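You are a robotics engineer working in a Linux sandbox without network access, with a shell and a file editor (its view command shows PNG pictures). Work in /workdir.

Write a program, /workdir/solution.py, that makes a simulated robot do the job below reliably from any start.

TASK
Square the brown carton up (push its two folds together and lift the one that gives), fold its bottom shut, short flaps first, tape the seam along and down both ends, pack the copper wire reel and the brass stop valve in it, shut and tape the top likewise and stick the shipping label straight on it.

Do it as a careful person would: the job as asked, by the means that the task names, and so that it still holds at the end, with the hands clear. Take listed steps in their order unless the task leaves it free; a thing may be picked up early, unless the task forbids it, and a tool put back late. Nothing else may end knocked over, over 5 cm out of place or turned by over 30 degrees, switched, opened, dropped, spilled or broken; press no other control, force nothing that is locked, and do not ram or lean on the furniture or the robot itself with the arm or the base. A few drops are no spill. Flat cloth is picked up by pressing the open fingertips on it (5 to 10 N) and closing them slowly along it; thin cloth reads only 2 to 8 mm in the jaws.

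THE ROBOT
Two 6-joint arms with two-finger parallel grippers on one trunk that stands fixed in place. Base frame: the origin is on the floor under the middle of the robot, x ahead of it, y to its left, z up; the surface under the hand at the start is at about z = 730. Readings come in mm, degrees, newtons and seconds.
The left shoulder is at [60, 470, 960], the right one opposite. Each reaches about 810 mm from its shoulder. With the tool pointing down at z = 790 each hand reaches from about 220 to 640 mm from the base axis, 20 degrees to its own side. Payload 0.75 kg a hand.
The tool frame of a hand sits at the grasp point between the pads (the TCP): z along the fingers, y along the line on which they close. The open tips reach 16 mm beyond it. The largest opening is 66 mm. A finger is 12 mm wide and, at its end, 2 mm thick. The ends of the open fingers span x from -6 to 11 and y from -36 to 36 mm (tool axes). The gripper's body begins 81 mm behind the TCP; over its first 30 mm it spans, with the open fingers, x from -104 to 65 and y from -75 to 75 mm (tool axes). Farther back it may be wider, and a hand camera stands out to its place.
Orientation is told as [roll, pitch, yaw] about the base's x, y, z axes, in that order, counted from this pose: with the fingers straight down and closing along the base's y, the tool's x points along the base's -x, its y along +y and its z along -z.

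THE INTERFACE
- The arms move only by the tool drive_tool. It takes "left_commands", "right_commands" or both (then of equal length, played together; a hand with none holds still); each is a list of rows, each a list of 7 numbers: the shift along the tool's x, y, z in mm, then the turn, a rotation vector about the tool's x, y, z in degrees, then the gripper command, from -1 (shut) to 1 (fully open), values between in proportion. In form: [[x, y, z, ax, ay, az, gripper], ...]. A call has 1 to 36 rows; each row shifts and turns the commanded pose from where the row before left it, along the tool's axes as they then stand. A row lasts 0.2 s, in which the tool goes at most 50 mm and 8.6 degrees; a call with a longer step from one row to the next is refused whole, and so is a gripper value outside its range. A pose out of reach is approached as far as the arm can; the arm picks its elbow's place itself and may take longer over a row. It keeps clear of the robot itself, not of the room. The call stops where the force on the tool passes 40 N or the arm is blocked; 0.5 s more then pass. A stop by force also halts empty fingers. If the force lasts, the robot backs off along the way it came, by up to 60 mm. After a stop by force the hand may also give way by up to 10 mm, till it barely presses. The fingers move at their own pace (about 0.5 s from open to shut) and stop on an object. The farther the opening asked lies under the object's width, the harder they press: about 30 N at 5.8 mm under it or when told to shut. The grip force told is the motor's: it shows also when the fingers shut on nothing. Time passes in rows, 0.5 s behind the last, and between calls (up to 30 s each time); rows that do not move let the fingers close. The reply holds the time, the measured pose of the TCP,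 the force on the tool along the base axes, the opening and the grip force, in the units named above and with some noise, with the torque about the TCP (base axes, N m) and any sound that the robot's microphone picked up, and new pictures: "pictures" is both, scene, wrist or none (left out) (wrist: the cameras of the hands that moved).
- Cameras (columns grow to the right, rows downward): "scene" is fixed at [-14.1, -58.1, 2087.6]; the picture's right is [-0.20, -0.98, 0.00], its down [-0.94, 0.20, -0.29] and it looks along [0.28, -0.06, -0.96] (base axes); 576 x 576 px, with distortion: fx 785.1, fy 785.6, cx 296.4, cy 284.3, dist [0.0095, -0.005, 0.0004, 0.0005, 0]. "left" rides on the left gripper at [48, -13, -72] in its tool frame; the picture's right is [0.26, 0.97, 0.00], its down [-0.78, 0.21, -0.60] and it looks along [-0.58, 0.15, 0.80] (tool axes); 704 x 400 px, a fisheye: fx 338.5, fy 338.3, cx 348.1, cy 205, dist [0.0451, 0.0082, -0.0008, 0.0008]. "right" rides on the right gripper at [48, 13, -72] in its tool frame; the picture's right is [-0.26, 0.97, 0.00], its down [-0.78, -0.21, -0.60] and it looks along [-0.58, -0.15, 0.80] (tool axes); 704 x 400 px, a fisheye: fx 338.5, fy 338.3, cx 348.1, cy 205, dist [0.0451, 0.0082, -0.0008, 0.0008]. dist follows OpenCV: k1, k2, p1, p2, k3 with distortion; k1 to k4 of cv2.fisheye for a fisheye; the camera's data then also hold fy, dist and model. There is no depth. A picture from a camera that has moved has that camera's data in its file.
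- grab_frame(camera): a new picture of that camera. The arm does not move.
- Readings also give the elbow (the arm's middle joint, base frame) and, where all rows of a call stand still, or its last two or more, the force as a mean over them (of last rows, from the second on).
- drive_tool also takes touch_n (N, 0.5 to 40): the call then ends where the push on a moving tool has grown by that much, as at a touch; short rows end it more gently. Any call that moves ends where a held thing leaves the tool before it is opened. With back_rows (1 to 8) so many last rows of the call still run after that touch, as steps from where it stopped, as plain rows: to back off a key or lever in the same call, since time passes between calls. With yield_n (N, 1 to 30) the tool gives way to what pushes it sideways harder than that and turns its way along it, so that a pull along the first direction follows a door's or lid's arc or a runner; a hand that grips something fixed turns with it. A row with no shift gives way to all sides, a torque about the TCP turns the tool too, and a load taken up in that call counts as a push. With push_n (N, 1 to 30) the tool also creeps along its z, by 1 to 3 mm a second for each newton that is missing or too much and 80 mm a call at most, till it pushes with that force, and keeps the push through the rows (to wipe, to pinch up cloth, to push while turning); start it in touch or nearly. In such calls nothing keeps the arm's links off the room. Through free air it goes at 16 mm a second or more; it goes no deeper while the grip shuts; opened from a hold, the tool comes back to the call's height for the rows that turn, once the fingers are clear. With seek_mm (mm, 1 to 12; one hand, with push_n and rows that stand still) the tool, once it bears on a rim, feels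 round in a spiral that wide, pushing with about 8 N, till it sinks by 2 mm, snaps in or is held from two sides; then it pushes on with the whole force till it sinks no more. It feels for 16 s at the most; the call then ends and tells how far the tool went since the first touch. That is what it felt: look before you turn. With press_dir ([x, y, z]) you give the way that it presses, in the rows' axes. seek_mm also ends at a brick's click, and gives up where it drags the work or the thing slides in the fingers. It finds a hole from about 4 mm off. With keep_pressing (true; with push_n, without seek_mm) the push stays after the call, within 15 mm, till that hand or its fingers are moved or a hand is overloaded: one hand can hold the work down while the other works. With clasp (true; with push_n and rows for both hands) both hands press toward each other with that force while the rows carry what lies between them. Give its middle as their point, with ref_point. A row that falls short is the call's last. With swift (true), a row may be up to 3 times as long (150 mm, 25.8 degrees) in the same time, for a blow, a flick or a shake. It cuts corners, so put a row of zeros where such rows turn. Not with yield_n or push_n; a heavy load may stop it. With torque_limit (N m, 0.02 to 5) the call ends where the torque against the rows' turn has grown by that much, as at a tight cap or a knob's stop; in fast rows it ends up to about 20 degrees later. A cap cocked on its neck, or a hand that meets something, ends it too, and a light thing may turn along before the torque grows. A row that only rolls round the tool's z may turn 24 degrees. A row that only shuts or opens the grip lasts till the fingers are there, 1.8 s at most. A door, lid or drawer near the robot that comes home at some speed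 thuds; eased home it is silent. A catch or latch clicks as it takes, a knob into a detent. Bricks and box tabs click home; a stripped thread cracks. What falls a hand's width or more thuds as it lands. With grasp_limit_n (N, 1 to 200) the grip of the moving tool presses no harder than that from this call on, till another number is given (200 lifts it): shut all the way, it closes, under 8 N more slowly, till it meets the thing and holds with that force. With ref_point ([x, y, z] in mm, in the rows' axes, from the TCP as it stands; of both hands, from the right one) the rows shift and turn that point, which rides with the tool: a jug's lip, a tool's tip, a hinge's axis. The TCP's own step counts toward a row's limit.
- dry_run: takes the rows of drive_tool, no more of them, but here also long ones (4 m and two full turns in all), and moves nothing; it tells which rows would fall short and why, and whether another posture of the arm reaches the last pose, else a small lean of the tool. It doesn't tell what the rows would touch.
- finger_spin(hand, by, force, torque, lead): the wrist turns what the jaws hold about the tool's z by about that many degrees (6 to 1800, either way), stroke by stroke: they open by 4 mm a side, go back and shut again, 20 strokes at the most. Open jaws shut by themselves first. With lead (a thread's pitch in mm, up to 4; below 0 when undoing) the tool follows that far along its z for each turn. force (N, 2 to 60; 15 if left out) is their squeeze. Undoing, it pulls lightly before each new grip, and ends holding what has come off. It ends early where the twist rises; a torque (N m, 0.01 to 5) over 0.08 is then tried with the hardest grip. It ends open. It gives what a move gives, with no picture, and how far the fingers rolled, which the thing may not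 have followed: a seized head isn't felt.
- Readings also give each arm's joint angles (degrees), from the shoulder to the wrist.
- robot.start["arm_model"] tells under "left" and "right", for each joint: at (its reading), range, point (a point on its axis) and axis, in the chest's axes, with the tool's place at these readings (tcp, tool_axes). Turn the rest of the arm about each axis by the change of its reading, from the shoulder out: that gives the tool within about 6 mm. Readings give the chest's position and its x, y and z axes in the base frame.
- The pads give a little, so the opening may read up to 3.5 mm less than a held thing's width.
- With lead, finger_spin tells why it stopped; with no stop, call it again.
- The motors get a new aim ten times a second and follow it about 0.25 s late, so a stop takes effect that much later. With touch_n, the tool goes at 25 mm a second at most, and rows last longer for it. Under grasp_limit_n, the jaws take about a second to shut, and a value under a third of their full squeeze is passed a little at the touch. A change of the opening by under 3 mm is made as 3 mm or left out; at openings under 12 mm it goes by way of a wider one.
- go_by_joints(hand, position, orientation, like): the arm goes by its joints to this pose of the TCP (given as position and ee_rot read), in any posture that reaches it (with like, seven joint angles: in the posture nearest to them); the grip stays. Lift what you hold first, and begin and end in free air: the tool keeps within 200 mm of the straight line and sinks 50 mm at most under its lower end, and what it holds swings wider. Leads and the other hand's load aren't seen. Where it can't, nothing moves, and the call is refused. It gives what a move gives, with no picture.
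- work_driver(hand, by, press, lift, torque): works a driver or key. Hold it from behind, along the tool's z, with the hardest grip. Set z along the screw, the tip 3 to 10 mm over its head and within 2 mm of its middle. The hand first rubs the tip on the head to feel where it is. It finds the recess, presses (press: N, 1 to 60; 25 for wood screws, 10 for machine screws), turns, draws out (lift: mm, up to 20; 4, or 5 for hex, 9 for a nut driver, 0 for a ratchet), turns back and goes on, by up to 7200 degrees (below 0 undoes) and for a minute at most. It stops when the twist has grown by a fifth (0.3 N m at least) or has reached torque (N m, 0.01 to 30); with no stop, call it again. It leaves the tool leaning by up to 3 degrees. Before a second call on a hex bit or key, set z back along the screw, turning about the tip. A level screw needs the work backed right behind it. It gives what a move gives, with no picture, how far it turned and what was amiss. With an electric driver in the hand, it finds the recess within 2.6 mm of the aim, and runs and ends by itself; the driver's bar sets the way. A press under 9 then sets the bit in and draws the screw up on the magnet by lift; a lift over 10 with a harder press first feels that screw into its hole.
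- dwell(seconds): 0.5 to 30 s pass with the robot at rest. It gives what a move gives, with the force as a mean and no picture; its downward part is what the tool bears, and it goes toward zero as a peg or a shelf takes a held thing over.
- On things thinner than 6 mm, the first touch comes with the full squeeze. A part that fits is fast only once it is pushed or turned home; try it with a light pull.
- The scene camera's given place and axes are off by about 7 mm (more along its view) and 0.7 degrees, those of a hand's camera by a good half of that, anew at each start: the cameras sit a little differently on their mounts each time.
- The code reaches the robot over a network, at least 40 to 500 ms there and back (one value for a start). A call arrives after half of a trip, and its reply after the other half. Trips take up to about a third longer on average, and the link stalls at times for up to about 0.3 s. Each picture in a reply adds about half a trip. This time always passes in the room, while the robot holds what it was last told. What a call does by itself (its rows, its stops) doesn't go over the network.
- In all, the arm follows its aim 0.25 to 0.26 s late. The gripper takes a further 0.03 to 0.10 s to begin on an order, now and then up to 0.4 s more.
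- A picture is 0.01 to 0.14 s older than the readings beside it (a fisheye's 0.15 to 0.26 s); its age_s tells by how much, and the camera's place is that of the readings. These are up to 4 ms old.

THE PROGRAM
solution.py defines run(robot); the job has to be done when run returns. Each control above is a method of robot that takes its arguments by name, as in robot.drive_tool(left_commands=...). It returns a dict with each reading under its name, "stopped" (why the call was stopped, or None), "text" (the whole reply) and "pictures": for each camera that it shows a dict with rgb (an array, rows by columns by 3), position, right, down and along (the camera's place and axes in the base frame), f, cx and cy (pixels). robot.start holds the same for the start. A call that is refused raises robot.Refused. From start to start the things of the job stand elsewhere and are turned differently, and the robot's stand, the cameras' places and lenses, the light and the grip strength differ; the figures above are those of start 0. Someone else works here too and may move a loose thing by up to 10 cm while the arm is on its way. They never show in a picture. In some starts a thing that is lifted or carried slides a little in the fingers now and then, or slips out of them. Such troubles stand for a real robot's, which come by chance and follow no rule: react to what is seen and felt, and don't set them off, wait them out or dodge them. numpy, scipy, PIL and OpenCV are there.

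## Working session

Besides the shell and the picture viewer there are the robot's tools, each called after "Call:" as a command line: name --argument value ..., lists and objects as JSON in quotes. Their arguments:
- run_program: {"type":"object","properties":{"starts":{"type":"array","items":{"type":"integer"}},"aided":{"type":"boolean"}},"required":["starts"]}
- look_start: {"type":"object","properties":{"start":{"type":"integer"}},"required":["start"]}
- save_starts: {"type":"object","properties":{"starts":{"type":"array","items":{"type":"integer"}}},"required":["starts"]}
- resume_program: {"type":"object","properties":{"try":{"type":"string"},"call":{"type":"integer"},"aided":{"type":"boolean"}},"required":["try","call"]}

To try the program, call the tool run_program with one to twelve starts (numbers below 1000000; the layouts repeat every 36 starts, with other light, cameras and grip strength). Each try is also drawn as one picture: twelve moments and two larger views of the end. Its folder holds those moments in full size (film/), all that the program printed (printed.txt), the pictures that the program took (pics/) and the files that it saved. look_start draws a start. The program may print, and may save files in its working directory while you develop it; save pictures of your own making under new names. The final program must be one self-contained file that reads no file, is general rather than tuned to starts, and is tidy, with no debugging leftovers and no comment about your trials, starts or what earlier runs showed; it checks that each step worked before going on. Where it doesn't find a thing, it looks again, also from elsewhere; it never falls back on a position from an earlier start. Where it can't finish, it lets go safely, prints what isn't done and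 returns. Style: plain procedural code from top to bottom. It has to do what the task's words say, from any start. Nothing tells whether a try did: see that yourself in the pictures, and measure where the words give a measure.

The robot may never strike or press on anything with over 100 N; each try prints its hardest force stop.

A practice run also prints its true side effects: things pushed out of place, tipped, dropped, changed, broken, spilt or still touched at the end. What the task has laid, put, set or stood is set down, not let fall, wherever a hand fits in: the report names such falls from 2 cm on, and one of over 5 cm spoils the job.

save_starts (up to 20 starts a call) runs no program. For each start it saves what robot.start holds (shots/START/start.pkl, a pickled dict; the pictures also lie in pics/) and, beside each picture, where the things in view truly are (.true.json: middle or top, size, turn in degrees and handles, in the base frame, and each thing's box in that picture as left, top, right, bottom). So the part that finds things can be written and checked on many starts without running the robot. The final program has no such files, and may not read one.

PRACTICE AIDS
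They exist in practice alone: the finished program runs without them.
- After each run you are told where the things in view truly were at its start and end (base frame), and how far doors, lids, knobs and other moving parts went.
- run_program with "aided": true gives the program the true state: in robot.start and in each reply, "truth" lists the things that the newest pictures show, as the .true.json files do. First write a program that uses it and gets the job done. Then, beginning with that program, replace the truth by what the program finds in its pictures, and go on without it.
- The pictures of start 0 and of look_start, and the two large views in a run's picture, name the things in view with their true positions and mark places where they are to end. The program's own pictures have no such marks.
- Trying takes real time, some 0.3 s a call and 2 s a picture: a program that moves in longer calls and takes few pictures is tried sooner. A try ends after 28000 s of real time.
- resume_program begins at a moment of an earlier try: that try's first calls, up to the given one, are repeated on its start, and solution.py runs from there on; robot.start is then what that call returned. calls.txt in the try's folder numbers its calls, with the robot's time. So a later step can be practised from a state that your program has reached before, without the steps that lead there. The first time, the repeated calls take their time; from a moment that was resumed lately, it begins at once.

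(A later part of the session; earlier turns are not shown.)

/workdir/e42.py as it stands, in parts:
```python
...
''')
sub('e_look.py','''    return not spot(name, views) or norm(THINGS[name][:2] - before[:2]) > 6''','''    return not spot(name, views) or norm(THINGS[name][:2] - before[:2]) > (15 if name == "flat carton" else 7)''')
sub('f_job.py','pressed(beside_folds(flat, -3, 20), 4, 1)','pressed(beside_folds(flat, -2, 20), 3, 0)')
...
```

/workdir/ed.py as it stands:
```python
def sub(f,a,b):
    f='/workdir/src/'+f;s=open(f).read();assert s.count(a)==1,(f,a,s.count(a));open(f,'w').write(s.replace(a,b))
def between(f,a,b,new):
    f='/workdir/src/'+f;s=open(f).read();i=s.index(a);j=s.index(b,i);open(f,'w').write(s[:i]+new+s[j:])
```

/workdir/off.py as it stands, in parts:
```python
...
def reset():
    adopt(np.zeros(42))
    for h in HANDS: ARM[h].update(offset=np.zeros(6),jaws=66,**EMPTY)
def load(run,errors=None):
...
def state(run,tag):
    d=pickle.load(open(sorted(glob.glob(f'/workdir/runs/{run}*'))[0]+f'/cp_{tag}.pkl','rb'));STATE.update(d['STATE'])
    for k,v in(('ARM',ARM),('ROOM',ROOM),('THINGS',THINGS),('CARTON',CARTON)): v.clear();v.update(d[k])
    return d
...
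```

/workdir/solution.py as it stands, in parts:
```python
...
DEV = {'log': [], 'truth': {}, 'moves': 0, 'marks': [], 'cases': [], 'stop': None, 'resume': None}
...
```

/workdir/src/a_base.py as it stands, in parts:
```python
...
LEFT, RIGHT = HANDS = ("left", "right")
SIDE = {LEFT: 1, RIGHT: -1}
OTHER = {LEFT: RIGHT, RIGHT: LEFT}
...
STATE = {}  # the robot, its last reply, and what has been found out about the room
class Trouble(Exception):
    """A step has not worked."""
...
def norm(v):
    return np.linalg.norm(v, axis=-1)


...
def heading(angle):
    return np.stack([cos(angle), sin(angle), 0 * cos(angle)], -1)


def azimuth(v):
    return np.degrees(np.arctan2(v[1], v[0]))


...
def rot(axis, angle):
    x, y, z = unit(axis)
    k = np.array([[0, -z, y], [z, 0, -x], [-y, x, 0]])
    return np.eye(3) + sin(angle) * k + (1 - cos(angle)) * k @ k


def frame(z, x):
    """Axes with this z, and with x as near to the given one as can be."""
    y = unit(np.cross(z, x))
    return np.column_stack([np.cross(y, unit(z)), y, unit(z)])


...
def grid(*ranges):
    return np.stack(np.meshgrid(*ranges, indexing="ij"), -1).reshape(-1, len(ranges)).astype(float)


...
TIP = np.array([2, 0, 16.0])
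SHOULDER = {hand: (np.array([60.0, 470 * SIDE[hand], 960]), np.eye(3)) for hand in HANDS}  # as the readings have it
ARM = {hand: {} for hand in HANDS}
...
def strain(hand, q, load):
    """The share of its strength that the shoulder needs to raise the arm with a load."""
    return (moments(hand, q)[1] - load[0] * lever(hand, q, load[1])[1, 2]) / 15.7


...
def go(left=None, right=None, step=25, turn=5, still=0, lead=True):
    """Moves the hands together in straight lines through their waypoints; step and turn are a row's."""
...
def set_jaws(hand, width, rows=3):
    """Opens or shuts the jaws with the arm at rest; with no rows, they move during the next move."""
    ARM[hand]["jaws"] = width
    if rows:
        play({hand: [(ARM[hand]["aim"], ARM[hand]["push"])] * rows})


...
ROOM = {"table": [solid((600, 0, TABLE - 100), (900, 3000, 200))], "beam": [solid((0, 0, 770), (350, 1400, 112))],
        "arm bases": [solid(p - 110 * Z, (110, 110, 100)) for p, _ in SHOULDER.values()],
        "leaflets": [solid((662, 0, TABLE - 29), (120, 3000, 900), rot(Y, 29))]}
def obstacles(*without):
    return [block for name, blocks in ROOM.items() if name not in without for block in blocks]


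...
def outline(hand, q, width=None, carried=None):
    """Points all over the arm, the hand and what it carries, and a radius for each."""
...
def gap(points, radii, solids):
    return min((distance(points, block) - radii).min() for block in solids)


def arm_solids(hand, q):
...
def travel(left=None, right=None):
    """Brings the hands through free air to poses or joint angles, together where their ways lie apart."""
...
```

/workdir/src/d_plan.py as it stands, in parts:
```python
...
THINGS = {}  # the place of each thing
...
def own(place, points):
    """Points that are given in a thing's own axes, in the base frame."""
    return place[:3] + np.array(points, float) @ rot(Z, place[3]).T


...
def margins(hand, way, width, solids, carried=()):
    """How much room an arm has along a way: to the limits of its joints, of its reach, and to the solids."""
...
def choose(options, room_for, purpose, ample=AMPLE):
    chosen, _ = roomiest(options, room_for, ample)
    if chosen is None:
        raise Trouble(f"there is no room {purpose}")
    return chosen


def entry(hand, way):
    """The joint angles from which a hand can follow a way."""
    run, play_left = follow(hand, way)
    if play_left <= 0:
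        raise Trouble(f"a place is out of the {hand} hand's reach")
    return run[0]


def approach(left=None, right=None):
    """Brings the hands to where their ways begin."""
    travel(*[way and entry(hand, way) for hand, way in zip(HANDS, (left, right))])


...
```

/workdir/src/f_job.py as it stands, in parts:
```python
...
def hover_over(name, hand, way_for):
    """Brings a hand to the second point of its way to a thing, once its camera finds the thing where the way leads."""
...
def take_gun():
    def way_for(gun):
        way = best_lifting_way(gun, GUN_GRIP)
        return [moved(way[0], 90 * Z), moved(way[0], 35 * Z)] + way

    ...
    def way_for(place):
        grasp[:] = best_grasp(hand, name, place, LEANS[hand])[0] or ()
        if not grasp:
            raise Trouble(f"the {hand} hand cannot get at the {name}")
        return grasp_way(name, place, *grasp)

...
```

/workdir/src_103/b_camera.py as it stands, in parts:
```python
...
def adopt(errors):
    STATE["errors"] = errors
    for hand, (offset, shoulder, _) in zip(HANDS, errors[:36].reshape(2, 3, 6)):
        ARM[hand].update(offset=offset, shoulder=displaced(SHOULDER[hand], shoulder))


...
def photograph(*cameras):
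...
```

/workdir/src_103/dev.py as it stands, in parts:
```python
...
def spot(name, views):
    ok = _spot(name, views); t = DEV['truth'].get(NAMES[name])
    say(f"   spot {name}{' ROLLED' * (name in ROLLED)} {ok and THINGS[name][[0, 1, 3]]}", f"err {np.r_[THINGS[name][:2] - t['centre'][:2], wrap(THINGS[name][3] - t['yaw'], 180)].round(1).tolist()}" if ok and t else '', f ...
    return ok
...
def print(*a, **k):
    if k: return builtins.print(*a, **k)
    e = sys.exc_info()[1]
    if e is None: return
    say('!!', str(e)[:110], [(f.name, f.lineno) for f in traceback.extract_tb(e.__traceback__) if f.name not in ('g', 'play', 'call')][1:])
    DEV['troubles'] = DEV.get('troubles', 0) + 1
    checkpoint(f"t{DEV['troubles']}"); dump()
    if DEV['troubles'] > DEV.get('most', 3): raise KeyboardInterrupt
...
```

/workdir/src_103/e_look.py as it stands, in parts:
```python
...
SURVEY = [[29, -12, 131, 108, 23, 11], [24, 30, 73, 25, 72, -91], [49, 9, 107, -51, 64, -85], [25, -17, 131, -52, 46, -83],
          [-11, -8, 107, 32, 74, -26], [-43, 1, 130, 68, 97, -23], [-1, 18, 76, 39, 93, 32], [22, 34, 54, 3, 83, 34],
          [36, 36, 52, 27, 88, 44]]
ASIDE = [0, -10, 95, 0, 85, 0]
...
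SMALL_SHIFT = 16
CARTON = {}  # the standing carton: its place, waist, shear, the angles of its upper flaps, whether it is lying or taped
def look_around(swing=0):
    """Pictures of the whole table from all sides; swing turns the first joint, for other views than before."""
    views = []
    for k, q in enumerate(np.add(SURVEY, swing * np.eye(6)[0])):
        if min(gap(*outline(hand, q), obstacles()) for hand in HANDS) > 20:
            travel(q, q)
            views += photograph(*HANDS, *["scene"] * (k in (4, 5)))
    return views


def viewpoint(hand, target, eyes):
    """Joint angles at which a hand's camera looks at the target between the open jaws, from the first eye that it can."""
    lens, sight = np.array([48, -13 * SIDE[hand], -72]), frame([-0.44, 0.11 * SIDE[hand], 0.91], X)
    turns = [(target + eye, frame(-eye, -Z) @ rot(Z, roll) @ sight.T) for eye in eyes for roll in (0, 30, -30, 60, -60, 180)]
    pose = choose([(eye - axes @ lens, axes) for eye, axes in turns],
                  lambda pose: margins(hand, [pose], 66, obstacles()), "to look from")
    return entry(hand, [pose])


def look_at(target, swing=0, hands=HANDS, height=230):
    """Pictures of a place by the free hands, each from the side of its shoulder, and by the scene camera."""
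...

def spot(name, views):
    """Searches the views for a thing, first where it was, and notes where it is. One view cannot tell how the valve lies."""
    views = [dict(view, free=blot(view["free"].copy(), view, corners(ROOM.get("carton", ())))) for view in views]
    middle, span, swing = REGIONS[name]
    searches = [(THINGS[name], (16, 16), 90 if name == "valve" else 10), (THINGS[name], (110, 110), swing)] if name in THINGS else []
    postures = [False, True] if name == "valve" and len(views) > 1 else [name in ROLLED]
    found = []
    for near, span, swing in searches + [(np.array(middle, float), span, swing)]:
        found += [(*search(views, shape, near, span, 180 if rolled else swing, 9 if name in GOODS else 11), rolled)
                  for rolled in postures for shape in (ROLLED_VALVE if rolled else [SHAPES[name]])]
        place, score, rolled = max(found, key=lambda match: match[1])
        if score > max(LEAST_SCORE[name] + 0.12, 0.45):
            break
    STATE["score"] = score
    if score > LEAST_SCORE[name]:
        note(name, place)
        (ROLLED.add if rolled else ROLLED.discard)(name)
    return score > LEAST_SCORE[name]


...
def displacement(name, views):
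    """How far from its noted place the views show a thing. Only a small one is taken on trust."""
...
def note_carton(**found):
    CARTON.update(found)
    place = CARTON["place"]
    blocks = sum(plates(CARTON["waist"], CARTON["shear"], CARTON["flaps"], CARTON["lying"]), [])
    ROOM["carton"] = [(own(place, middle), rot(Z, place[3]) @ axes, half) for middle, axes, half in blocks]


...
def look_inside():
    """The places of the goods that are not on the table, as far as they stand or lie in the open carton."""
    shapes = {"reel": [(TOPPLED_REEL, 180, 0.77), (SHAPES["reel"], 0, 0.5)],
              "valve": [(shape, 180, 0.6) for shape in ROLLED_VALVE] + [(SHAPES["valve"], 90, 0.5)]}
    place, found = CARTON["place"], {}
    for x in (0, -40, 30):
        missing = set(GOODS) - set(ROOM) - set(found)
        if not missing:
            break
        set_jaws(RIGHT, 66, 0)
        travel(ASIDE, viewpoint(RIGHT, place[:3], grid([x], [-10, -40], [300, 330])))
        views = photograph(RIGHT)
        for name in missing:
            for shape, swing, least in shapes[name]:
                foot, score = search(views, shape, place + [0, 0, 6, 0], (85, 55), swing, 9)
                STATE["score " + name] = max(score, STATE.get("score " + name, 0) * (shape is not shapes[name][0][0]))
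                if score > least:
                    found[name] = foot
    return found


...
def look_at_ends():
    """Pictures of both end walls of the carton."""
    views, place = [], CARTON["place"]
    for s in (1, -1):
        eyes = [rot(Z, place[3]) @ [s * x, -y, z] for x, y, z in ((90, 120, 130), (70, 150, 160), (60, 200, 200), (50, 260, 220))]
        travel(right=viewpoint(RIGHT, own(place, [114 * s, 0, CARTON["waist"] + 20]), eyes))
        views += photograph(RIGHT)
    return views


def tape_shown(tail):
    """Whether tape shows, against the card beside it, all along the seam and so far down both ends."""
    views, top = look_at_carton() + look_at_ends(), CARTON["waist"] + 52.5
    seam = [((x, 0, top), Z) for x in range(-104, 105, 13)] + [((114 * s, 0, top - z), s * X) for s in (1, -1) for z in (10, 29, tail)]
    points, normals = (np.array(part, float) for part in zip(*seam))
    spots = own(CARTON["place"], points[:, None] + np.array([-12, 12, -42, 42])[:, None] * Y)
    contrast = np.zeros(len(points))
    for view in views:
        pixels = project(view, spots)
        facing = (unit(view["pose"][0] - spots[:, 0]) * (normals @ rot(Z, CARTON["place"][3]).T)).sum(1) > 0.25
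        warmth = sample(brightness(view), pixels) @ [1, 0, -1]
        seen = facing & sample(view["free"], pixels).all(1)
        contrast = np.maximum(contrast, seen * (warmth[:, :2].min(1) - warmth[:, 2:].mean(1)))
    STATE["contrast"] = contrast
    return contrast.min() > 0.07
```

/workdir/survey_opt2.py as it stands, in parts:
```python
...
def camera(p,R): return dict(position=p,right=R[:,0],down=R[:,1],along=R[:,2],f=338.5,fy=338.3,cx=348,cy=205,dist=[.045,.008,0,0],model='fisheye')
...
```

View /workdir/v/m.png

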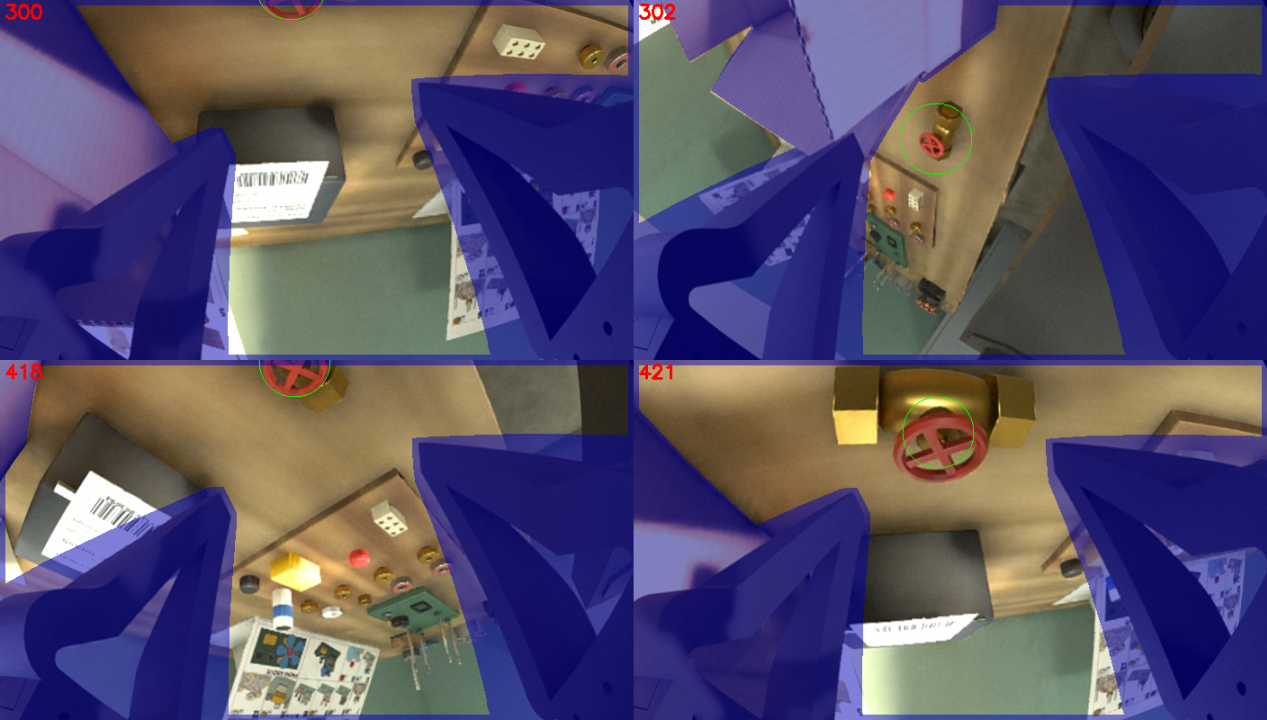

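```bash
cd /workdir && export OMP_NUM_THREADS=1 OPENBLAS_NUM_THREADS=1 && PYTHONPATH=. python3 - <<'E'
from ed import *
between('f_job.py','def hover_over(','def take_gun():','''def hover_over(name, hand, way_for):
    """Brings a hand to the second point of its way to a thing, once its camera finds the thing where the way leads."""
    confirmed = False
    for _ in range(5):
        approach(**{hand: way_for(THINGS[name])})
        shift = 0 if confirmed else displacement(name, photograph(hand))
        if shift < SMALL_SHIFT:
            way = way_for(THINGS[name])
            approach(**{hand: way})
            go(**{hand: way[1]}, step=12, still=1)
            shift = displacement(name, photograph(hand))
            if shift < 7:
                return way
            go(**{hand: way[0]})
        before = THINGS[name]
        if shift > SMALL_SHIFT and not spot(name, look_at(before[:3], hands=[hand])):
            break
        confirmed = norm(THINGS[name][:2] - before[:2]) < 7
    raise Trouble(f"the {name} is not where it was")


''')
E
grep -h "stopped in row" runs/10[123]_*/say.txt /dev/null | grep -v "left the tool" | wc -l; grep "stopped in row" runs/10[123]_*/say.txt | grep -v "left the tool" | cut -c1-170 | grep -v 103_start37
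python3 - <<'E'
exec(open('off.py').read())
for run,n in (('103_start34',359),):
    L=pickle.load(open(f'runs/{run}/log.pkl','rb'))['log'];state(run,6);adopt(STATE['errors'])
    for i in range(n-4,n+2):
        r=L[i]
        if 'right_position' in r: 
            q=np.array(r['right_joint angles'])[[0,1,3,4,5,6]]+ARM[RIGHT]['offset']
            print(i,r['control'],r['right_position'],q,r['right_force'],'aim',r['arm']['right']['aim'],'strain %.2f'%strain(RIGHT,q,(0,TIP)),{k:round(gap(*outline(RIGHT,q),b)) for k,b in ROOM.items() if gap(*outline(RIGHT,q),b)<70},(r.get('stopped') or '')[:300])
E
```

```text
22
runs/101_start12/say.txt:   #140 t407.9 stopped in row 11 (right hand): the force on the tool passed its limit at 40 N (the readings are from after the stop); t 
runs/101_start12/say.txt:!! a move was cut short (stopped in row 11 (right hand): the force on the tool passed its limit at 40 N (the read [('tape_seam', 1781), ('lay_str
runs/101_start12/say.txt:   #145 t420.9 stopped in row 2 (right hand): the force on the tool passed its limit at 40 N (the readings are from after the stop); th 
runs/101_start12/say.txt:!! a move was cut short (stopped in row 2 (right hand): the force on the tool passed its limit at 40 N (the readi [('let_go', 1943), ('put_gun_ba
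runs/101_start12/say.txt:   #150 t433.7 stopped in row 3 (right hand): the force on the tool passed its limit at 40 N (the readings are from after the stop); th 
runs/101_start12/say.txt:!! a move was cut short (stopped in row 3 (right hand): the force on the tool passed its limit at 40 N (the readi [('let_go', 1943), ('put_gun_ba
runs/101_start12/say.txt:   #155 t445.9 stopped in row 4 (right hand): the force on the tool passed its limit at 40 N (the readings are from after the stop); th 
runs/101_start12/say.txt:!! a move was cut short (stopped in row 4 (right hand): the force on the tool passed its limit at 40 N (the readi [('let_go', 1943), ('put_gun_ba
runs/102_start23/say.txt:   #530 t1388.2 stopped in row 7 (right hand): the force on the tool passed its limit at 40 N (the readings are from after the stop) (ha 
runs/102_start23/say.txt:!! a move was cut short (stopped in row 7 (right hand): the force on the tool passed its limit at 40 N (the readi [('take_stock', 2011), ('look_a
runs/103_start34/say.txt:   #359 t976.3 stopped in row 7 (right hand): the force on the tool passed its limit at 40 N (the readings are from after the stop) (ha 
runs/103_start34/say.txt:!! a move was cut short (stopped in row 7 (right hand): the force on the tool passed its limit at 40 N (the readi [('take_stock', 2030), ('look_a
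356 drive_tool [529.6, -190.5, 991.8] [30.2 33.8 54.2  2.9 82.9 34.1] [-6.0, -4.0, -0.5] aim [30. 34. 54.  3. 83. 34.] strain 0.81 {'arm bases': 56, 'carton': 68} 
359 drive_tool [394.4, -42.2, 997.1] [43.3 35.7 52.4 25.6 87.3 44. ] [5.5, 4.8, 2.6] aim [44. 36. 52. 27. 88. 44.] strain 0.81 {'arm bases': 55} stopped in row 7 (right hand): the force on the tool passed its limit at 40 N (the readings are from after the stop) (hand on the other arm); the commanded pose is now the measured one
360 drive_tool [394.5, -42.6, 996.7] [43.3 35.7 52.5 25.5 87.3 44. ] [4.6, 4.1, 1.3] aim [43.3 35.5 52.5 25.6 87.2 44. ] strain 0.81 {'arm bases': 55} 
```

```bash
cd /workdir && export OMP_NUM_THREADS=1 OPENBLAS_NUM_THREADS=1 && cat > t72.py <<'E'
exec(open('off.py').read())
import os
reset()
for sw in (0,-8,8,-4,4):
    print(sw,[round(gap(*outline(LEFT,q),arm_solids(RIGHT,q))) for q in np.add(SURVEY, sw * np.eye(6)[0])])
for run in sorted(glob.glob(sys.argv[1])):
    L=pickle.load(open(f'{run}/log.pkl','rb'))['log'];o=[]
    for i,r in enumerate(L):
        if r['control']=='grab_frame' and 'aim' in r['arm'][LEFT]:
            for h in HANDS: ARM[h].update(r['arm'][h])
            g=gap(*outline(LEFT,ARM[LEFT]['aim']),arm_solids(RIGHT,ARM[RIGHT]['aim']))
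            if g<35 and (not o or o[-1][1]!=round(g)): o.append((i,round(g)))
    print(run[5:],o)
E
python3 t72.py 'runs/103_*'; grep -o "(hand on[^)]*)\|([a-z ]* on the [a-z ]*)" -h runs/10[123]_*/printed.txt runs/10[123]_*/calls.txt | sort | uniq -c
```

```text
0 [330, 234, 278, 608, 783, 857, 615, 360, 73]
-8 [424, 363, 350, 673, 858, 858, 740, 495, 184]
8 [249, 119, 209, 550, 683, 847, 497, 236, -17]
-4 [376, 297, 314, 640, 834, 857, 677, 427, 127]
4 [288, 175, 245, 578, 733, 857, 555, 297, 23]
103_start10 []
103_start19 []
103_start21 []
103_start23 []
103_start30 []
103_start31 []
103_start32 []
103_start33 [(35, 9), (46, 11)]
103_start34 []
103_start35 []
103_start37 [(35, 6), (46, 8), (374, 27), (435, 16)]
103_start39 []
```

```bash
cd /workdir && export OMP_NUM_THREADS=1 OPENBLAS_NUM_THREADS=1 && PYTHONPATH=. python3 - <<'E'
from ed import *
sub('e_look.py','''        if min(gap(*outline(hand, q), obstacles()) for hand in HANDS) > 20:''','''        if min(gap(*outline(hand, q), obstacles() + arm_solids(OTHER[hand], q)) for hand in HANDS) > 20:''')
between('e_look.py','def viewpoint(','def spot(','''def viewpoint(hand, target, eyes, other):
    """Joint angles at which a hand's camera looks at the target between the open jaws, from the first eye that it can;
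    other are the joint angles of the other arm."""
    lens, sight = np.array([48, -13 * SIDE[hand], -72]), frame([-0.44, 0.11 * SIDE[hand], 0.91], X)
    turns = [(target + eye, frame(-eye, -Z) @ rot(Z, roll) @ sight.T) for eye in eyes for roll in (0, 30, -30, 60, -60, 180)]
    solids = obstacles() + [(middle, axes, half + 15) for middle, axes, half in arm_solids(OTHER[hand], other)]
    pose = choose([(eye - axes @ lens, axes) for eye, axes in turns], lambda pose: margins(hand, [pose], 66, solids), "to look from")
    return entry(hand, [pose])


def look_at(target, swing=0, hands=HANDS):
    """Pictures of a place by the free hands, each from the side of its shoulder, and by the scene camera."""
    hands = [hand for hand in hands if not ARM[hand]["held"]]
    goals = {hand: ASIDE if hand in hands else ARM[hand]["aim"] for hand in HANDS}
    for hand in hands:
        home = heading(azimuth(SHOULDER[hand][0] - target) - SIDE[hand] * swing)
        goals[hand] = viewpoint(hand, target, [reach * home + 230 * Z for reach in (170, 220, 280, 340, 420, 500)], goals[OTHER[hand]])
        set_jaws(hand, 66, 0)
    travel(**{hand: goals[hand] for hand in hands})
    return photograph(*hands, "scene")


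''')
sub('e_look.py','grid([x], [-10, -40], [300, 330])))','grid([x], [-10, -40], [300, 330]), ASIDE))')
sub('e_look.py','CARTON["waist"] + 20]), eyes))','CARTON["waist"] + 20]), eyes, ARM[LEFT]["aim"]))')
E
grep -n "height=" src/*.py | head; python3 - <<'E'
exec(open('off.py').read())
import os
# which eyes are feasible for the far wall
E=[(90,120,130),(70,150,160),(80,200,200),(90,240,220),(90,120,250),(60,200,200),(50,260,220)]
for r,tag in (('103_start10',4),('103_start10',9),('103_start23',4),('103_start37',4),('102_start12',4),('102_start12',9),('103_start37','t2')):
    d=state(r,tag);adopt(STATE['errors']);p0=CARTON['place'].copy()
    for dy in (0,8):
        note_carton(place=p0+[0,0,0,dy]);place=CARTON['place'];o=[]
        for s in (1,-1):
            for x,y,z in E:
                try: viewpoint(RIGHT, own(place, [114 * s, 0, CARTON["waist"] + 20]), [rot(Z, place[3]) @ [s * x, -y, z]], ASIDE);o.append(round(STATE['margin']))
                except Trouble: o.append(0)
        print(r,tag,place[[0,1,3]].round(),o[:7],o[7:])
E
```

```text
103_start10 4 [ 416. -113.    1.] [25, 25, 25, 25, 0, 25, 25] [25, 25, 25, 25, 25, 25, 25]
103_start10 4 [ 416. -113.    9.] [2, 25, 12, 0, 0, 25, 25] [25, 25, 25, 25, 25, 25, 25]
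103_start10 9 [ 392. -148.    8.] [25, 25, 25, 25, 25, 25, 25] [25, 25, 25, 25, 25, 25, 25]
103_start10 9 [ 392. -148.   16.] [25, 25, 25, 19, 15, 25, 25] [25, 25, 25, 25, 25, 25, 25]
103_start23 4 [ 396. -126.    2.] [25, 25, 25, 25, 12, 25, 25] [25, 25, 25, 25, 25, 25, 25]
103_start23 4 [ 396. -126.   10.] [20, 25, 25, 11, 0, 25, 25] [25, 25, 25, 25, 25, 25, 25]
103_start37 4 [413. -99.   6.] [8, 25, 21, 8, 0, 25, 25] [25, 25, 25, 25, 25, 25, 25]
103_start37 4 [413. -99.  14.] [0, 5, 0, 0, 0, 9, 13] [25, 25, 25, 25, 25, 25, 25]
102_start12 4 [401. -52.  -0.] [25, 25, 25, 25, 0, 25, 25] [25, 25, 25, 25, 25, 25, 25]
102_start12 4 [401. -52.   8.] [0, 22, 12, 3, 0, 25, 25] [25, 25, 25, 25, 25, 25, 25]
102_start12 9 [ 397. -126.    4.] [25, 25, 25, 25, 25, 25, 25] [25, 25, 25, 25, 25, 25, 25]
102_start12 9 [ 397. -126.   12.] [25, 25, 25, 25, 14, 25, 25] [25, 25, 25, 25, 25, 25, 25]
103_start37 t2 [ 389. -125.   26.] [0, 18, 0, 0, 0, 20, 15] [25, 25, 25, 25, 25, 25, 25]
103_start37 t2 [ 389. -125.   34.] [0, 0, 0, 0, 0, 0, 0] [25, 25, 25, 25, 25, 25, 25]
```

```bash
cd /workdir && export OMP_NUM_THREADS=1 OPENBLAS_NUM_THREADS=1 && PYTHONPATH=. python3 - <<'E'
from ed import *
sub('e_look.py','((90, 120, 130), (70, 150, 160), (60, 200, 200), (50, 260, 220))','((90, 120, 130), (70, 150, 160), (65, 200, 200))')
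sub('e_look.py','.sum(1) > 0.25\n        warmth','.sum(1) > 0.2\n        warmth')
E
cat src/b_camera.py; cat sm.py
```

```text
# ---------------------------------------------------------------- cameras

def project(view, points):
    """The pixels at which a view shows the points."""
    x, y, z = np.moveaxis((points - view["pose"][0]) @ view["pose"][1], -1, 0)
    k = view["dist"]
    if view["model"] == "fisheye":
        r = np.hypot(x, y) + 1e-9
        t = np.minimum(np.arctan2(r, z), 1.5)
        scale = t * np.polyval([*k[3::-1], 1], t * t) / r
    else:
        z = np.maximum(z, 1)
        r2 = np.minimum((x * x + y * y) / z**2, 1)
        scale = (1 + r2 * (k[0] + r2 * k[1])) / z
    return np.stack([view["cx"] + view["f"] * x * scale, view["cy"] + view["fy"] * y * scale], -1)


def rays(view, pixels):
    """The directions, in the camera's axes, that it sees at the pixels."""
    d = (pixels - [view["cx"], view["cy"]]) / [view["f"], view["fy"]]
    t = r = norm(d) + 1e-9
    fisheye = view["model"] == "fisheye"
    for _ in range(8):
        t = r / np.polyval([*view["dist"][3 if fisheye else 1::-1], 1], t * t)
    t = t if fisheye else np.arctan(t)
    return np.column_stack([d * (np.sin(t) / r)[:, None], np.cos(t)])


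def displaced(pose, error):
    return pose[0] + error[:3], Rotation.from_rotvec(error[3:], degrees=True).as_matrix() @ pose[1]


def camera_pose(view, errors):
    """Where a view was truly taken from. The errors are those of each arm's joints, shoulder and camera mount,
    and those of the scene camera, six of each."""
    if view["camera"] == "scene":
        return displaced(view["given"], errors[36:])
    hand = view["camera"]
    offset, shoulder, mount = errors[:36].reshape(2, 3, 6)[HANDS.index(hand)]
    p, axes = forward(hand, view["joints"][hand], SHOULDER[hand])
    mount = displaced((axes.T @ (view["given"][0] - p), axes.T @ view["given"][1]), mount)
    p, axes = forward(hand, view["joints"][hand] + offset, displaced(SHOULDER[hand], shoulder))
    return p + axes @ mount[0], axes @ mount[1]


def adopt(errors):
    STATE["errors"] = errors
    for hand, (offset, shoulder, _) in zip(HANDS, errors[:36].reshape(2, 3, 6)):
        ARM[hand].update(offset=offset, shoulder=displaced(SHOULDER[hand], shoulder))


def corners(solids):
    """The corners of the solids, cut into pieces so small that a lens leaves their edges straight."""
    pieces = []
    for middle, axes, half in solids:
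        counts = np.ceil(half / 30).astype(int)
        for cell in grid(*map(range, counts)):
            pieces.append(middle + ((2 * (cell + grid(*[[0, 1]] * 3)) / counts - 1) * half) @ axes.T)
    return pieces


def blot(free, view, parts):
    """Takes the outlines of the parts out of a picture's mask."""
    for part in parts:
        part = part[unit(part - view["pose"][0]) @ view["pose"][1][:, 2] > 0.1]
        if len(part) > 2:
            cv2.fillConvexPoly(free, cv2.convexHull(project(view, part).astype(np.int32)), 0)
    return free


def unhidden(view):
    """The part of a picture that neither arm covers."""
    free = np.ones(view["rgb"].shape[:2], np.uint8)
    for hand in HANDS:
        q = view["joints"][hand] + ARM[hand]["offset"]
        p, axes = forward(hand, q)
        parts = [finger[k:k + 12] for finger in fingers(view["jaws"][hand]) for k in range(0, 24, 6)]
        parts += [shell(-28, 28, *sorted([s * view["jaws"][hand] / 2, s * (view["jaws"][hand] / 2 + 22)]), -70, -48, 8)
                  for s in (1, -1)]
        blot(free, view, [part @ axes.T + p for part in parts + ARM[hand]["carried"]])
        if hand != view["camera"]:
            blot(free, view, corners(arm_solids(hand, q)[1:]))
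    return cv2.erode(free, np.ones((13, 13)), borderValue=0)


def settle_view(view):
    view["pose"] = camera_pose(view, STATE["errors"])
    view["free"] = unhidden(view)
    return view


def photograph(*cameras):
    views = []
    for camera in cameras:
        picture = call("grab_frame", camera=camera)["pictures"][camera]
        u, _, v = np.linalg.svd(np.column_stack([picture["right"], picture["down"], picture["along"]]))
        views.append(settle_view(dict(picture, camera=camera, maps={}, given=(np.array(picture["position"]), u @ v),
                                      joints={hand: read_joints(hand) for hand in HANDS},
                                      jaws={hand: opening(hand) for hand in HANDS})))
    return views


def features(view):
    """The directions and the looks of a view's strongest features; they are sought strip by strip, to spare memory."""
    sift, found = cv2.SIFT_create(contrastThreshold=0.012), []
    grey = cv2.resize(cv2.cvtColor(view["rgb"], cv2.COLOR_RGB2GRAY), None, fx=2, fy=2, interpolation=cv2.INTER_CUBIC)
    free = cv2.resize(view["free"], None, fx=2, fy=2)
    for start in range(0, grey.shape[1], 352):
        left = max(start - 48, 0)
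        points, marks = sift.detectAndCompute(grey[:, left:start + 400], free[:, left:start + 400])
        found += [[point.response, left + point.pt[0], point.pt[1], *marks[k]] for k, point in enumerate(points)
                  if 2.5 < point.size < 24 and start <= left + point.pt[0] < start + 352]
    best = np.array(sorted(found, reverse=True)[:1000], np.float32).reshape(-1, 131)
    return rays(view, (best[:, 1:3] - 0.75) / 2), np.sqrt(best[:, 3:] / best[:, 3:].sum(1, keepdims=True))


def match(views, found, slack):
    """Follows features from view to view; gives each sighting's view, point and direction."""
    first = np.cumsum([0] + [len(directions) for directions, _ in found])
    links = [np.zeros((2, 0), int)]
    for i, j in zip(*np.triu_indices(len(views), 1)):
        base = views[j]["pose"][0] - views[i]["pose"][0]
        if norm(base) < 20 or min(len(found[i][0]), len(found[j][0])) < 2:
            continue
        a, b = (found[k][0] @ views[k]["pose"][1].T for k in (i, j))
        possible = (np.abs(unit(np.cross(base, a)) @ b.T) < slack) & ((a @ base)[:, None] > b @ base)
        unlike = np.where(possible, 1 - found[i][1] @ found[j][1].T, 1)
        partner, (least, second) = unlike.argmin(1), np.partition(unlike, 1, axis=1)[:, :2].T
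        good = np.flatnonzero((least < np.minimum(0.55 * second, 0.1))
                              & (unlike.argmin(0)[partner] == np.arange(len(a))))
        if len(good) < 12:
            continue
        pa, pb = found[i][0][good], found[j][0][partner[good]]
        agree = cv2.findEssentialMat(pa[:, :2] / pa[:, 2:], pb[:, :2] / pb[:, 2:], np.eye(3), cv2.RANSAC, 0.999, 0.005)[1]
        if agree is not None and (agree > 0).sum() >= 10:
            good = good[agree.ravel() > 0]
            links.append(np.array([first[i] + good, first[j] + partner[good]]))
    links = np.hstack(links)
    track = connected_components(coo_matrix((np.ones(links.shape[1]), links), (first[-1], first[-1])), False)[1]
    seen = np.bincount(track)[track] >= 2
    return (np.repeat(np.arange(len(views)), np.diff(first))[seen], np.unique(track[seen], return_inverse=True)[1],
            np.vstack([directions for directions, _ in found])[seen])


def total(index, values):
    sums = np.zeros((index.max() + 1, *values.shape[1:]))
    np.add.at(sums, index, values)
    return sums


def adjust(views, sightings, errors, tolerances):
    """Bundle adjustment of the errors; also gives by how many pixels each sighting misses."""
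    camera, point, direction = sightings
    likely = np.r_[np.tile(np.r_[0.7, 0.4, 0.4, 2, 1.2, 1.8, np.repeat([2, 0.3, 4, 0.3], 3)], 2), np.repeat([6, 0.5], 3)]
    cloud = None
    for tolerance in tolerances:
        (p, axes), *nudged = [[np.array(part) for part in zip(*[camera_pose(view, errors + nudge) for view in views])]
                              for nudge in 1e-3 * np.eye(43, 42, -1)]
        motion = 1e3 * np.stack([np.hstack([p2 - p, Rotation.from_matrix(axes2 @ axes.transpose(0, 2, 1)).as_rotvec()])
                                 for p2, axes2 in nudged], -1)
        ray = np.einsum("nij,nj->ni", axes[camera], direction)
        if cloud is None:
            across = np.eye(3) - ray[:, :, None] * ray[:, None]
            cloud = np.linalg.solve(total(point, across) + 1e-4 * np.eye(3),
                                    total(point, across @ p[camera, :, None]) + 1e-4 * np.c_[[600, 0, TABLE]])[..., 0]
        sight = cloud[point] - p[camera]
        miss = 340 * (unit(sight) - ray)
        weight = (1 / (tolerance**2 + norm(miss)**2))[:, None, None]
        by_point = 340 * (np.eye(3) - unit(sight)[:, :, None] * unit(sight)[:, None]) / norm(sight)[:, None, None]
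        by_error = np.concatenate([-by_point, 340 * np.cross(np.eye(3), ray[:, None])], 2) @ motion[camera]
        both = np.concatenate([by_error, miss[:, :, None]], 2)
        coupling = total(point, weight * by_point @ both)
        solved = np.linalg.solve(total(point, weight * by_point @ by_point) + 1e-5 * np.eye(3), coupling)
        normal = (weight * both).reshape(-1, 43).T @ both.reshape(-1, 43)
        normal -= coupling.reshape(-1, 43).T @ solved.reshape(-1, 43)
        step = -np.linalg.solve(normal[:42, :42] + np.diag(likely**-2), normal[:42, 42] + errors / likely**2)
        errors, cloud = errors + step, cloud - solved @ np.r_[step, 1]
    return errors, norm(miss)


def calibrate(views):
    """Finds the errors of the joints' readings and of the cameras' mounts from what the views have in common."""
    found = [features(view) for view in views]
    for slack, tolerances in ((0.15, (20, 20, 10, 5, 3, 2, 1, 1)), (0.01, (3, 2, 1, 1, 0.7, 0.7))):
        sightings = match(views, found, slack)
        if len(sightings[0]) < 100:
            return False
        errors, miss = adjust(views, sightings, STATE["errors"], tolerances)
        adopt(errors)
        for view in views:
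            settle_view(view)
    agreeing = np.bincount(sightings[0][miss < 1], minlength=len(views))
    return all(sum(n > 20 for n, view in zip(agreeing, views) if view["camera"] == hand) >= 5 for hand in HANDS)
"""sm.py RUN [-v]: short report of all starts of a run"""
import sys,glob,re
for d in sorted(glob.glob(f'/workdir/runs/{sys.argv[1]}*')):
    L=open(d+'/say.txt').read().split('\n');print('#####',d[14:]);step=''
    for k,l in enumerate(L):
        if l.startswith('=='):
            step=l
            if l.split()[1].isdigit(): step_no=l.split()[1]
            continue
        e=re.search(r'err \[([^\]]*)\]',l);v=e and [abs(float(x)) for x in e[1].split(',')];big=e and (max(v[:2])>8.5 or 'reel' not in l and v[2]>(20 if 'valve' in l else 2))
        if 'held thing left' in l and step_no in '27' or l.startswith('!! moved') and (step_no in '279'): continue
        odd='look_inside' in l and '{}' not in l or 'False' in l or l.startswith(('ERR','FAIL','!!')) or 'stopped' in l or 'reach' in l or 'thud' in l or 'stick_label' in l or 'blocked' in l
        if big or odd or '-v' in sys.argv or any(x.startswith(('ERR','FAIL')) for x in L[k+1:k+3]):
            l=l.replace('np.float64','');print((step+'\n' if step else '')+l[:210]);step=''
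    print('   end:',[l for l in L if l.startswith('==')][-1])
```

```bash
cd /workdir && export OMP_NUM_THREADS=1 OPENBLAS_NUM_THREADS=1 && sed -i -E 's/^(\s*STATE\["(score|contrast|label)("| " \+ name)\] = .*)$/\1  # DEV/' src/e_look.py src/f_job.py && grep -n "# DEV" src/*.py | cut -c1-120; cat > final.py <<'E'
"""final.py -> solution.py (no dev parts)"""
import glob
s=''.join(open(f).read() for f in sorted(glob.glob('/workdir/src/[a-z]_*.py')))
s=''.join(l for l in s.splitlines(True) if not l.rstrip().endswith('# DEV'))
compile(s,'solution.py','exec');open('/workdir/solution.py','w').write(s);print(len(s.splitlines()),'lines')
E
python3 final.py; grep -n 'STATE\["\(score\|contrast\|label"\)' solution.py; python3 mk.py most=4
```

```text
src/e_look.py:59:    STATE["score"] = score  # DEV
src/e_look.py:135:    STATE["score"] = score  # DEV
src/e_look.py:147:    STATE["score"] = scores.max()  # DEV
src/e_look.py:174:                STATE["score " + name] = max(score, STATE.get("score " + name, 0) * (shape is not shap
src/e_look.py:209:    STATE["contrast"] = contrast  # DEV
src/f_job.py:428:    STATE["label"] = place - middle, score  # DEV
2068 lines
```

Call:
run_program --starts '[72,73,76,77,78,81,84,86,92,98,100,102]' --aided true

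```text
start 72: the program ran to its end; ended at 1520 s after 549 calls; force stops 0; side effects: none; picture: runs/105_start72/film.png
truly, at the start (base frame, mm): copper wire reel middle [310.0, 127.0, 749.0], turned 87.0 degrees; brown carton inside top [399.0, -162.0, 808.0], turned -92.0 degrees; brass stop valve middle [411.0, 3.0, 750.0], turned 95.0 degrees; shipping label middle [545.0, 59.0, 805.0], turned -120.0 degrees; brown carton back wall middle [438.0, -313.0, 741.0], turned to 178.0 degrees (shut 90.0, open 0.0); brown carton back bottom flap middle [350.0, -310.0, 741.0], turned to 0.0 degrees (shut 90.0, open 0.0); brown carton back top flap middle [527.0, -316.0, 741.0], turned to 0.0 degrees (shut 90.0, open 0.0); terminal block middle [357.0, 233.0, 748.0], turned -90.0 degrees; brown carton front bottom flap middle [355.0, -160.0, 732.0], turned to 0.0 degrees (shut 90.0, open 0.0); brown carton left wall middle [445.0, -128.0, 738.0], turned to 2.0 degrees (shut 90.0, open 0.0); carton leaflet middle [704.0, -359.0, 863.0], turned -91.0 degrees; brown carton left bottom flap middle [360.0, -125.0, 738.0], turned to 0.0 degrees (shut 90.0, open 0.0); brown carton front top flap middle [532.0, -166.0, 732.0], turned to 0.0 degrees (shut 90.0, open 0.0); brown carton left top flap middle [529.0, -131.0, 738.0], turned to 0.0 degrees (shut 90.0, open 0.0); red tape gun middle [417.0, -570.0, 759.0], turned 6.0 degrees; shaft cap middle [419.0, 275.0, 746.0], turned -90.0 degrees
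truly, at the end (base frame, mm): brown carton middle [383.0, -70.0, 782.0], turned 8.0 degrees; shipping label middle [392.0, -118.0, 835.0], turned -77.0 degrees; brown carton front top flap middle [388.0, -108.0, 833.0], turned to 90.3 degrees (shut 90.0, open 0.0); brown carton left top flap middle [318.0, -158.0, 829.0], turned to 90.0 degrees (shut 90.0, open 0.0); brown carton back top flap middle [394.0, -185.0, 833.0], turned to 90.0 degrees (shut 90.0, open 0.0); brown carton right top flap middle [464.0, -135.0, 829.0], turned to 90.4 degrees (shut 90.0, open 0.0); brown carton left wall middle [280.0, -162.0, 782.0], turned to 91.9 degrees (shut 90.0, open 0.0); brown carton back wall middle [399.0, -223.0, 782.0], turned to 88.1 degrees (shut 90.0, open 0.0); brown carton right wall middle [502.0, -131.0, 782.0], turned to 91.9 degrees (shut 90.0, open 0.0); label feeder middle [568.0, 45.0, 767.0], turned -120.0 degrees; terminal block middle [357.0, 233.0, 748.0], turned -90.0 degrees; terminal cover middle [481.0, 236.0, 751.0], turned -90.0 degrees; shaft cap middle [419.0, 275.0, 746.0], turned -90.0 degrees; speed knob middle [543.0, 220.0, 748.0], turned -90.0 degrees; capacitor middle [543.0, 275.0, 766.0], turned -90.0 degrees; red tape gun middle [432.0, -563.0, 759.0], turned 8.0 degrees
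truly, parts that move: brown carton back wall turns from 90 (shut) to 0 (open) degrees: 178 at the start, 45 to 178 on the way, 88.1 at the end; brown carton back bottom flap turns from 90 (shut) to 0 (open) degrees: 0 at the start, 0 to 90.5 on the way, 90 at the end; brown carton back top flap turns from 90 (shut) to 0 (open) degrees: 0 at the start, -55.3 to 90.6 on the way, 90 at the end; brown carton front bottom flap turns from 90 (shut) to 0 (open) degrees: 0 at the start, -1.5 to 90.4 on the way, 90 at the end; brown carton left wall turns from 90 (shut) to 0 (open) degrees: 2 at the start, 2 to 135 on the way, 91.9 at the end; brown carton left bottom flap turns from 90 (shut) to 0 (open) degrees: 0 at the start, 0 to 150.1 on the way, 89.7 at the end; brown carton front top flap turns from 90 (shut) to 0 (open) degrees: 0 at the start, -51 to 90.4 on the way, 90.3 at the end; brown carton left top flap turns from 90 (shut) to 0 (open) degrees: 0 at the start, 0 to 148.9 on the way, 90 at the end

start 73: the program ran to its end; ended at 1053 s after 380 calls; force stops 0; side effects: none; picture: runs/105_start73/film.png
truly, at the start (base frame, mm): brown carton middle [470.0, 20.0, 732.0], turned -90.0 degrees; copper wire reel middle [317.0, 237.0, 749.0], turned 128.0 degrees; brown carton inside top [425.0, 20.0, 808.0], turned -90.0 degrees; brass stop valve middle [433.0, 316.0, 750.0], turned -51.0 degrees; shipping label middle [565.0, 255.0, 805.0], turned -90.0 degrees; brown carton front bottom flap middle [381.0, 20.0, 732.0], turned to 0.0 degrees (shut 90.0, open 0.0); brown carton left bottom flap middle [385.0, 55.0, 738.0], turned to 0.0 degrees (shut 90.0, open 0.0); brown carton back bottom flap middle [381.0, -130.0,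 741.0], turned to 0.0 degrees (shut 90.0, open 0.0); brown carton left wall middle [470.0, 55.0, 738.0], turned to 2.0 degrees (shut 90.0, open 0.0); brown carton back wall middle [470.0, -130.0, 741.0], turned to 178.0 degrees (shut 90.0, open 0.0); terminal block middle [407.0, 433.0, 748.0], turned -90.0 degrees; label feeder middle [591.0, 255.0, 767.0], turned -90.0 degrees; brown carton left top flap middle [555.0, 55.0, 738.0], turned to 0.0 degrees (shut 90.0, open 0.0); brown carton front top flap middle [559.0, 20.0, 732.0], turned to 0.0 degrees (shut 90.0, open 0.0); brown carton back top flap middle [559.0, -130.0, 741.0], turned to 0.0 degrees (shut 90.0, open 0.0); terminal cover middle [531.0, 436.0, 751.0], turned -90.0 degrees
truly, at the end (base frame, mm): brown carton middle [388.0, -67.0, 782.0], turned 6.0 degrees; shipping label middle [398.0, -116.0, 835.0], turned -85.0 degrees; terminal block middle [407.0, 433.0, 748.0], turned -90.0 degrees; thumb nut middle [407.0, 530.0, 747.0], turned 90.0 degrees; shaft cap middle [469.0, 475.0, 746.0], turned -90.0 degrees; ball bearing middle [407.0, 585.0, 745.0], turned -90.0 degrees; terminal cover middle [531.0, 436.0, 751.0], turned -90.0 degrees; backing plate middle [395.0, -581.0, 749.0], turned -90.0 degrees; motor parts board middle [500.0, 502.0, 735.0], turned -90.0 degrees; red tape gun middle [509.0, -353.0, 759.0], turned 7.0 degrees; capacitor middle [593.0, 475.0, 766.0], turned -90.0 degrees; brown carton back top flap middle [399.0, -182.0, 833.0], turned to 90.1 degrees (shut 90.0, open 0.0); brake drum middle [580.0, -575.0, 756.0], turned -90.0 degrees; brown carton back wall middle [403.0, -220.0, 782.0], turned to 89.9 degrees (shut 90.0, open 0.0); speed knob middle [593.0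, 420.0, 748.0], turned -90.0 degrees; thumb nut middle [593.0, 530.0, 747.0], turned 90.0 degrees
truly, parts that move: brown carton front bottom flap turns from 90 (shut) to 0 (open) degrees: 0 at the start, -1.5 to 90.8 on the way, 90 at the end; brown carton left bottom flap turns from 90 (shut) to 0 (open) degrees: 0 at the start, 0 to 148.9 on the way, 89.7 at the end; brown carton back bottom flap turns from 90 (shut) to 0 (open) degrees: 0 at the start, 0 to 91 on the way, 90 at the end; brown carton left wall turns from 90 (shut) to 0 (open) degrees: 2 at the start, 2 to 135 on the way, 90.1 at the end; brown carton back wall turns from 90 (shut) to 0 (open) degrees: 178 at the start, 45 to 178 on the way, 89.9 at the end; brown carton left top flap turns from 90 (shut) to 0 (open) degrees: 0 at the start, 0 to 146.4 on the way, 90 at the end; brown carton front top flap turns from 90 (shut) to 0 (open) degrees: 0 at the start, -51.9 to 90.7 on the way, 90.3 at the end; brown carton back top flap turns from 90 (shut) to 0 (open) degrees: 0 at the start, -54.3 to 90.8 on the way, 90.1 at the end

start 76: the program ran to its end; ended at 1068 s after 398 calls; force stops 0; side effects: none; picture: runs/105_start76/film.png
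truly, at the start (base frame, mm): brown carton middle [420.0, -130.0, 732.0], turned -90.0 degrees; copper wire reel middle [314.0, 155.0, 749.0], turned -109.0 degrees; brown carton inside top [375.0, -130.0, 808.0], turned -90.0 degrees; brass stop valve middle [384.0, 50.0, 750.0], turned -174.0 degrees; shipping label middle [515.0, 105.0, 805.0], turned -90.0 degrees; brown carton back wall middle [420.0, -280.0, 741.0], turned to 178.0 degrees (shut 90.0, open 0.0); brown carton back top flap middle [509.0, -280.0, 741.0], turned to 0.0 degrees (shut 90.0, open 0.0); brown carton back bottom flap middle [331.0, -280.0, 741.0], turned to 0.0 degrees (shut 90.0, open 0.0); brown carton front top flap middle [509.0, -130.0, 732.0], turned to 0.0 degrees (shut 90.0, open 0.0); terminal block middle [357.0, 283.0, 748.0], turned -90.0 degrees; brown carton left wall middle [420.0, -95.0, 738.0], turned to 2.0 degrees (shut 90.0, open 0.0); label feeder middle [541.0, 105.0, 767.0], turned -90.0 degrees; brown carton front bottom flap middle [331.0, -130.0, 732.0], turned to 0.0 degrees (shut 90.0, open 0.0); brown carton left top flap middle [505.0, -95.0, 738.0], turned to 0.0 degrees (shut 90.0, open 0.0); red tape gun middle [444.0, -508.0, 759.0], turned 5.0 degrees; brown carton left bottom flap middle [335.0, -95.0, 738.0], turned to 0.0 degrees (shut 90.0, open 0.0)
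truly, at the end (base frame, mm): brown carton middle [385.0, -74.0, 782.0], turned 8.0 degrees; shipping label middle [393.0, -126.0, 835.0], turned -82.0 degrees; red tape gun middle [451.0, -504.0, 759.0], turned 5.0 degrees; ball bearing middle [419.0, 435.0, 745.0], turned -90.0 degrees; ball bearing middle [357.0, 435.0, 745.0], turned -90.0 degrees; thumb nut middle [419.0, 380.0, 747.0], turned 90.0 degrees; thumb nut middle [357.0, 380.0, 747.0], turned 90.0 degrees; shaft sleeve middle [481.0, 435.0, 745.0], turned -90.0 degrees; thumb nut middle [481.0, 380.0, 747.0], turned 90.0 degrees; shaft cap middle [419.0, 325.0, 746.0], turned -90.0 degrees; motor foot middle [460.0, 595.0, 786.0], turned -90.0 degrees; dust collar middle [543.0, 435.0, 744.0], turned -90.0 degrees; motor parts board middle [450.0, 352.0, 735.0], turned -90.0 degrees; brown carton back top flap middle [398.0, -188.0, 833.0], turned to 90.2 degrees (shut 90.0, open 0.0); thumb nut middle [543.0, 380.0, 747.0], turned 90.0 degrees; capacitor middle [543.0, 325.0, 766.0], turned -90.0 degrees
truly, parts that move: brown carton back wall turns from 90 (shut) to 0 (open) degrees: 178 at the start, 45 to 178 on the way, 88.9 at the end; brown carton back top flap turns from 90 (shut) to 0 (open) degrees: 0 at the start, -54.1 to 91.1 on the way, 90.2 at the end; brown carton back bottom flap turns from 90 (shut) to 0 (open) degrees: 0 at the start, 0 to 90.8 on the way, 90 at the end; brown carton front top flap turns from 90 (shut) to 0 (open) degrees: 0 at the start, -51.8 to 90.7 on the way, 90.4 at the end; brown carton left wall turns from 90 (shut) to 0 (open) degrees: 2 at the start, 2 to 135 on the way, 91.1 at the end; brown carton front bottom flap turns from 90 (shut) to 0 (open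) degrees: 0 at the start, -1.5 to 90.6 on the way, 90 at the end; brown carton left top flap turns from 90 (shut) to 0 (open) degrees: 0 at the start, 0 to 148.8 on the way, 90.9 at the end; brown carton left bottom flap turns from 90 (shut) to 0 (open) degrees: 0 at the start, 0 to 149.9 on the way, 89.7 at the end

start 77: the program ran to its end; ended at 1058 s after 370 calls; force stops 0; side effects: none; picture: runs/105_start77/film.png
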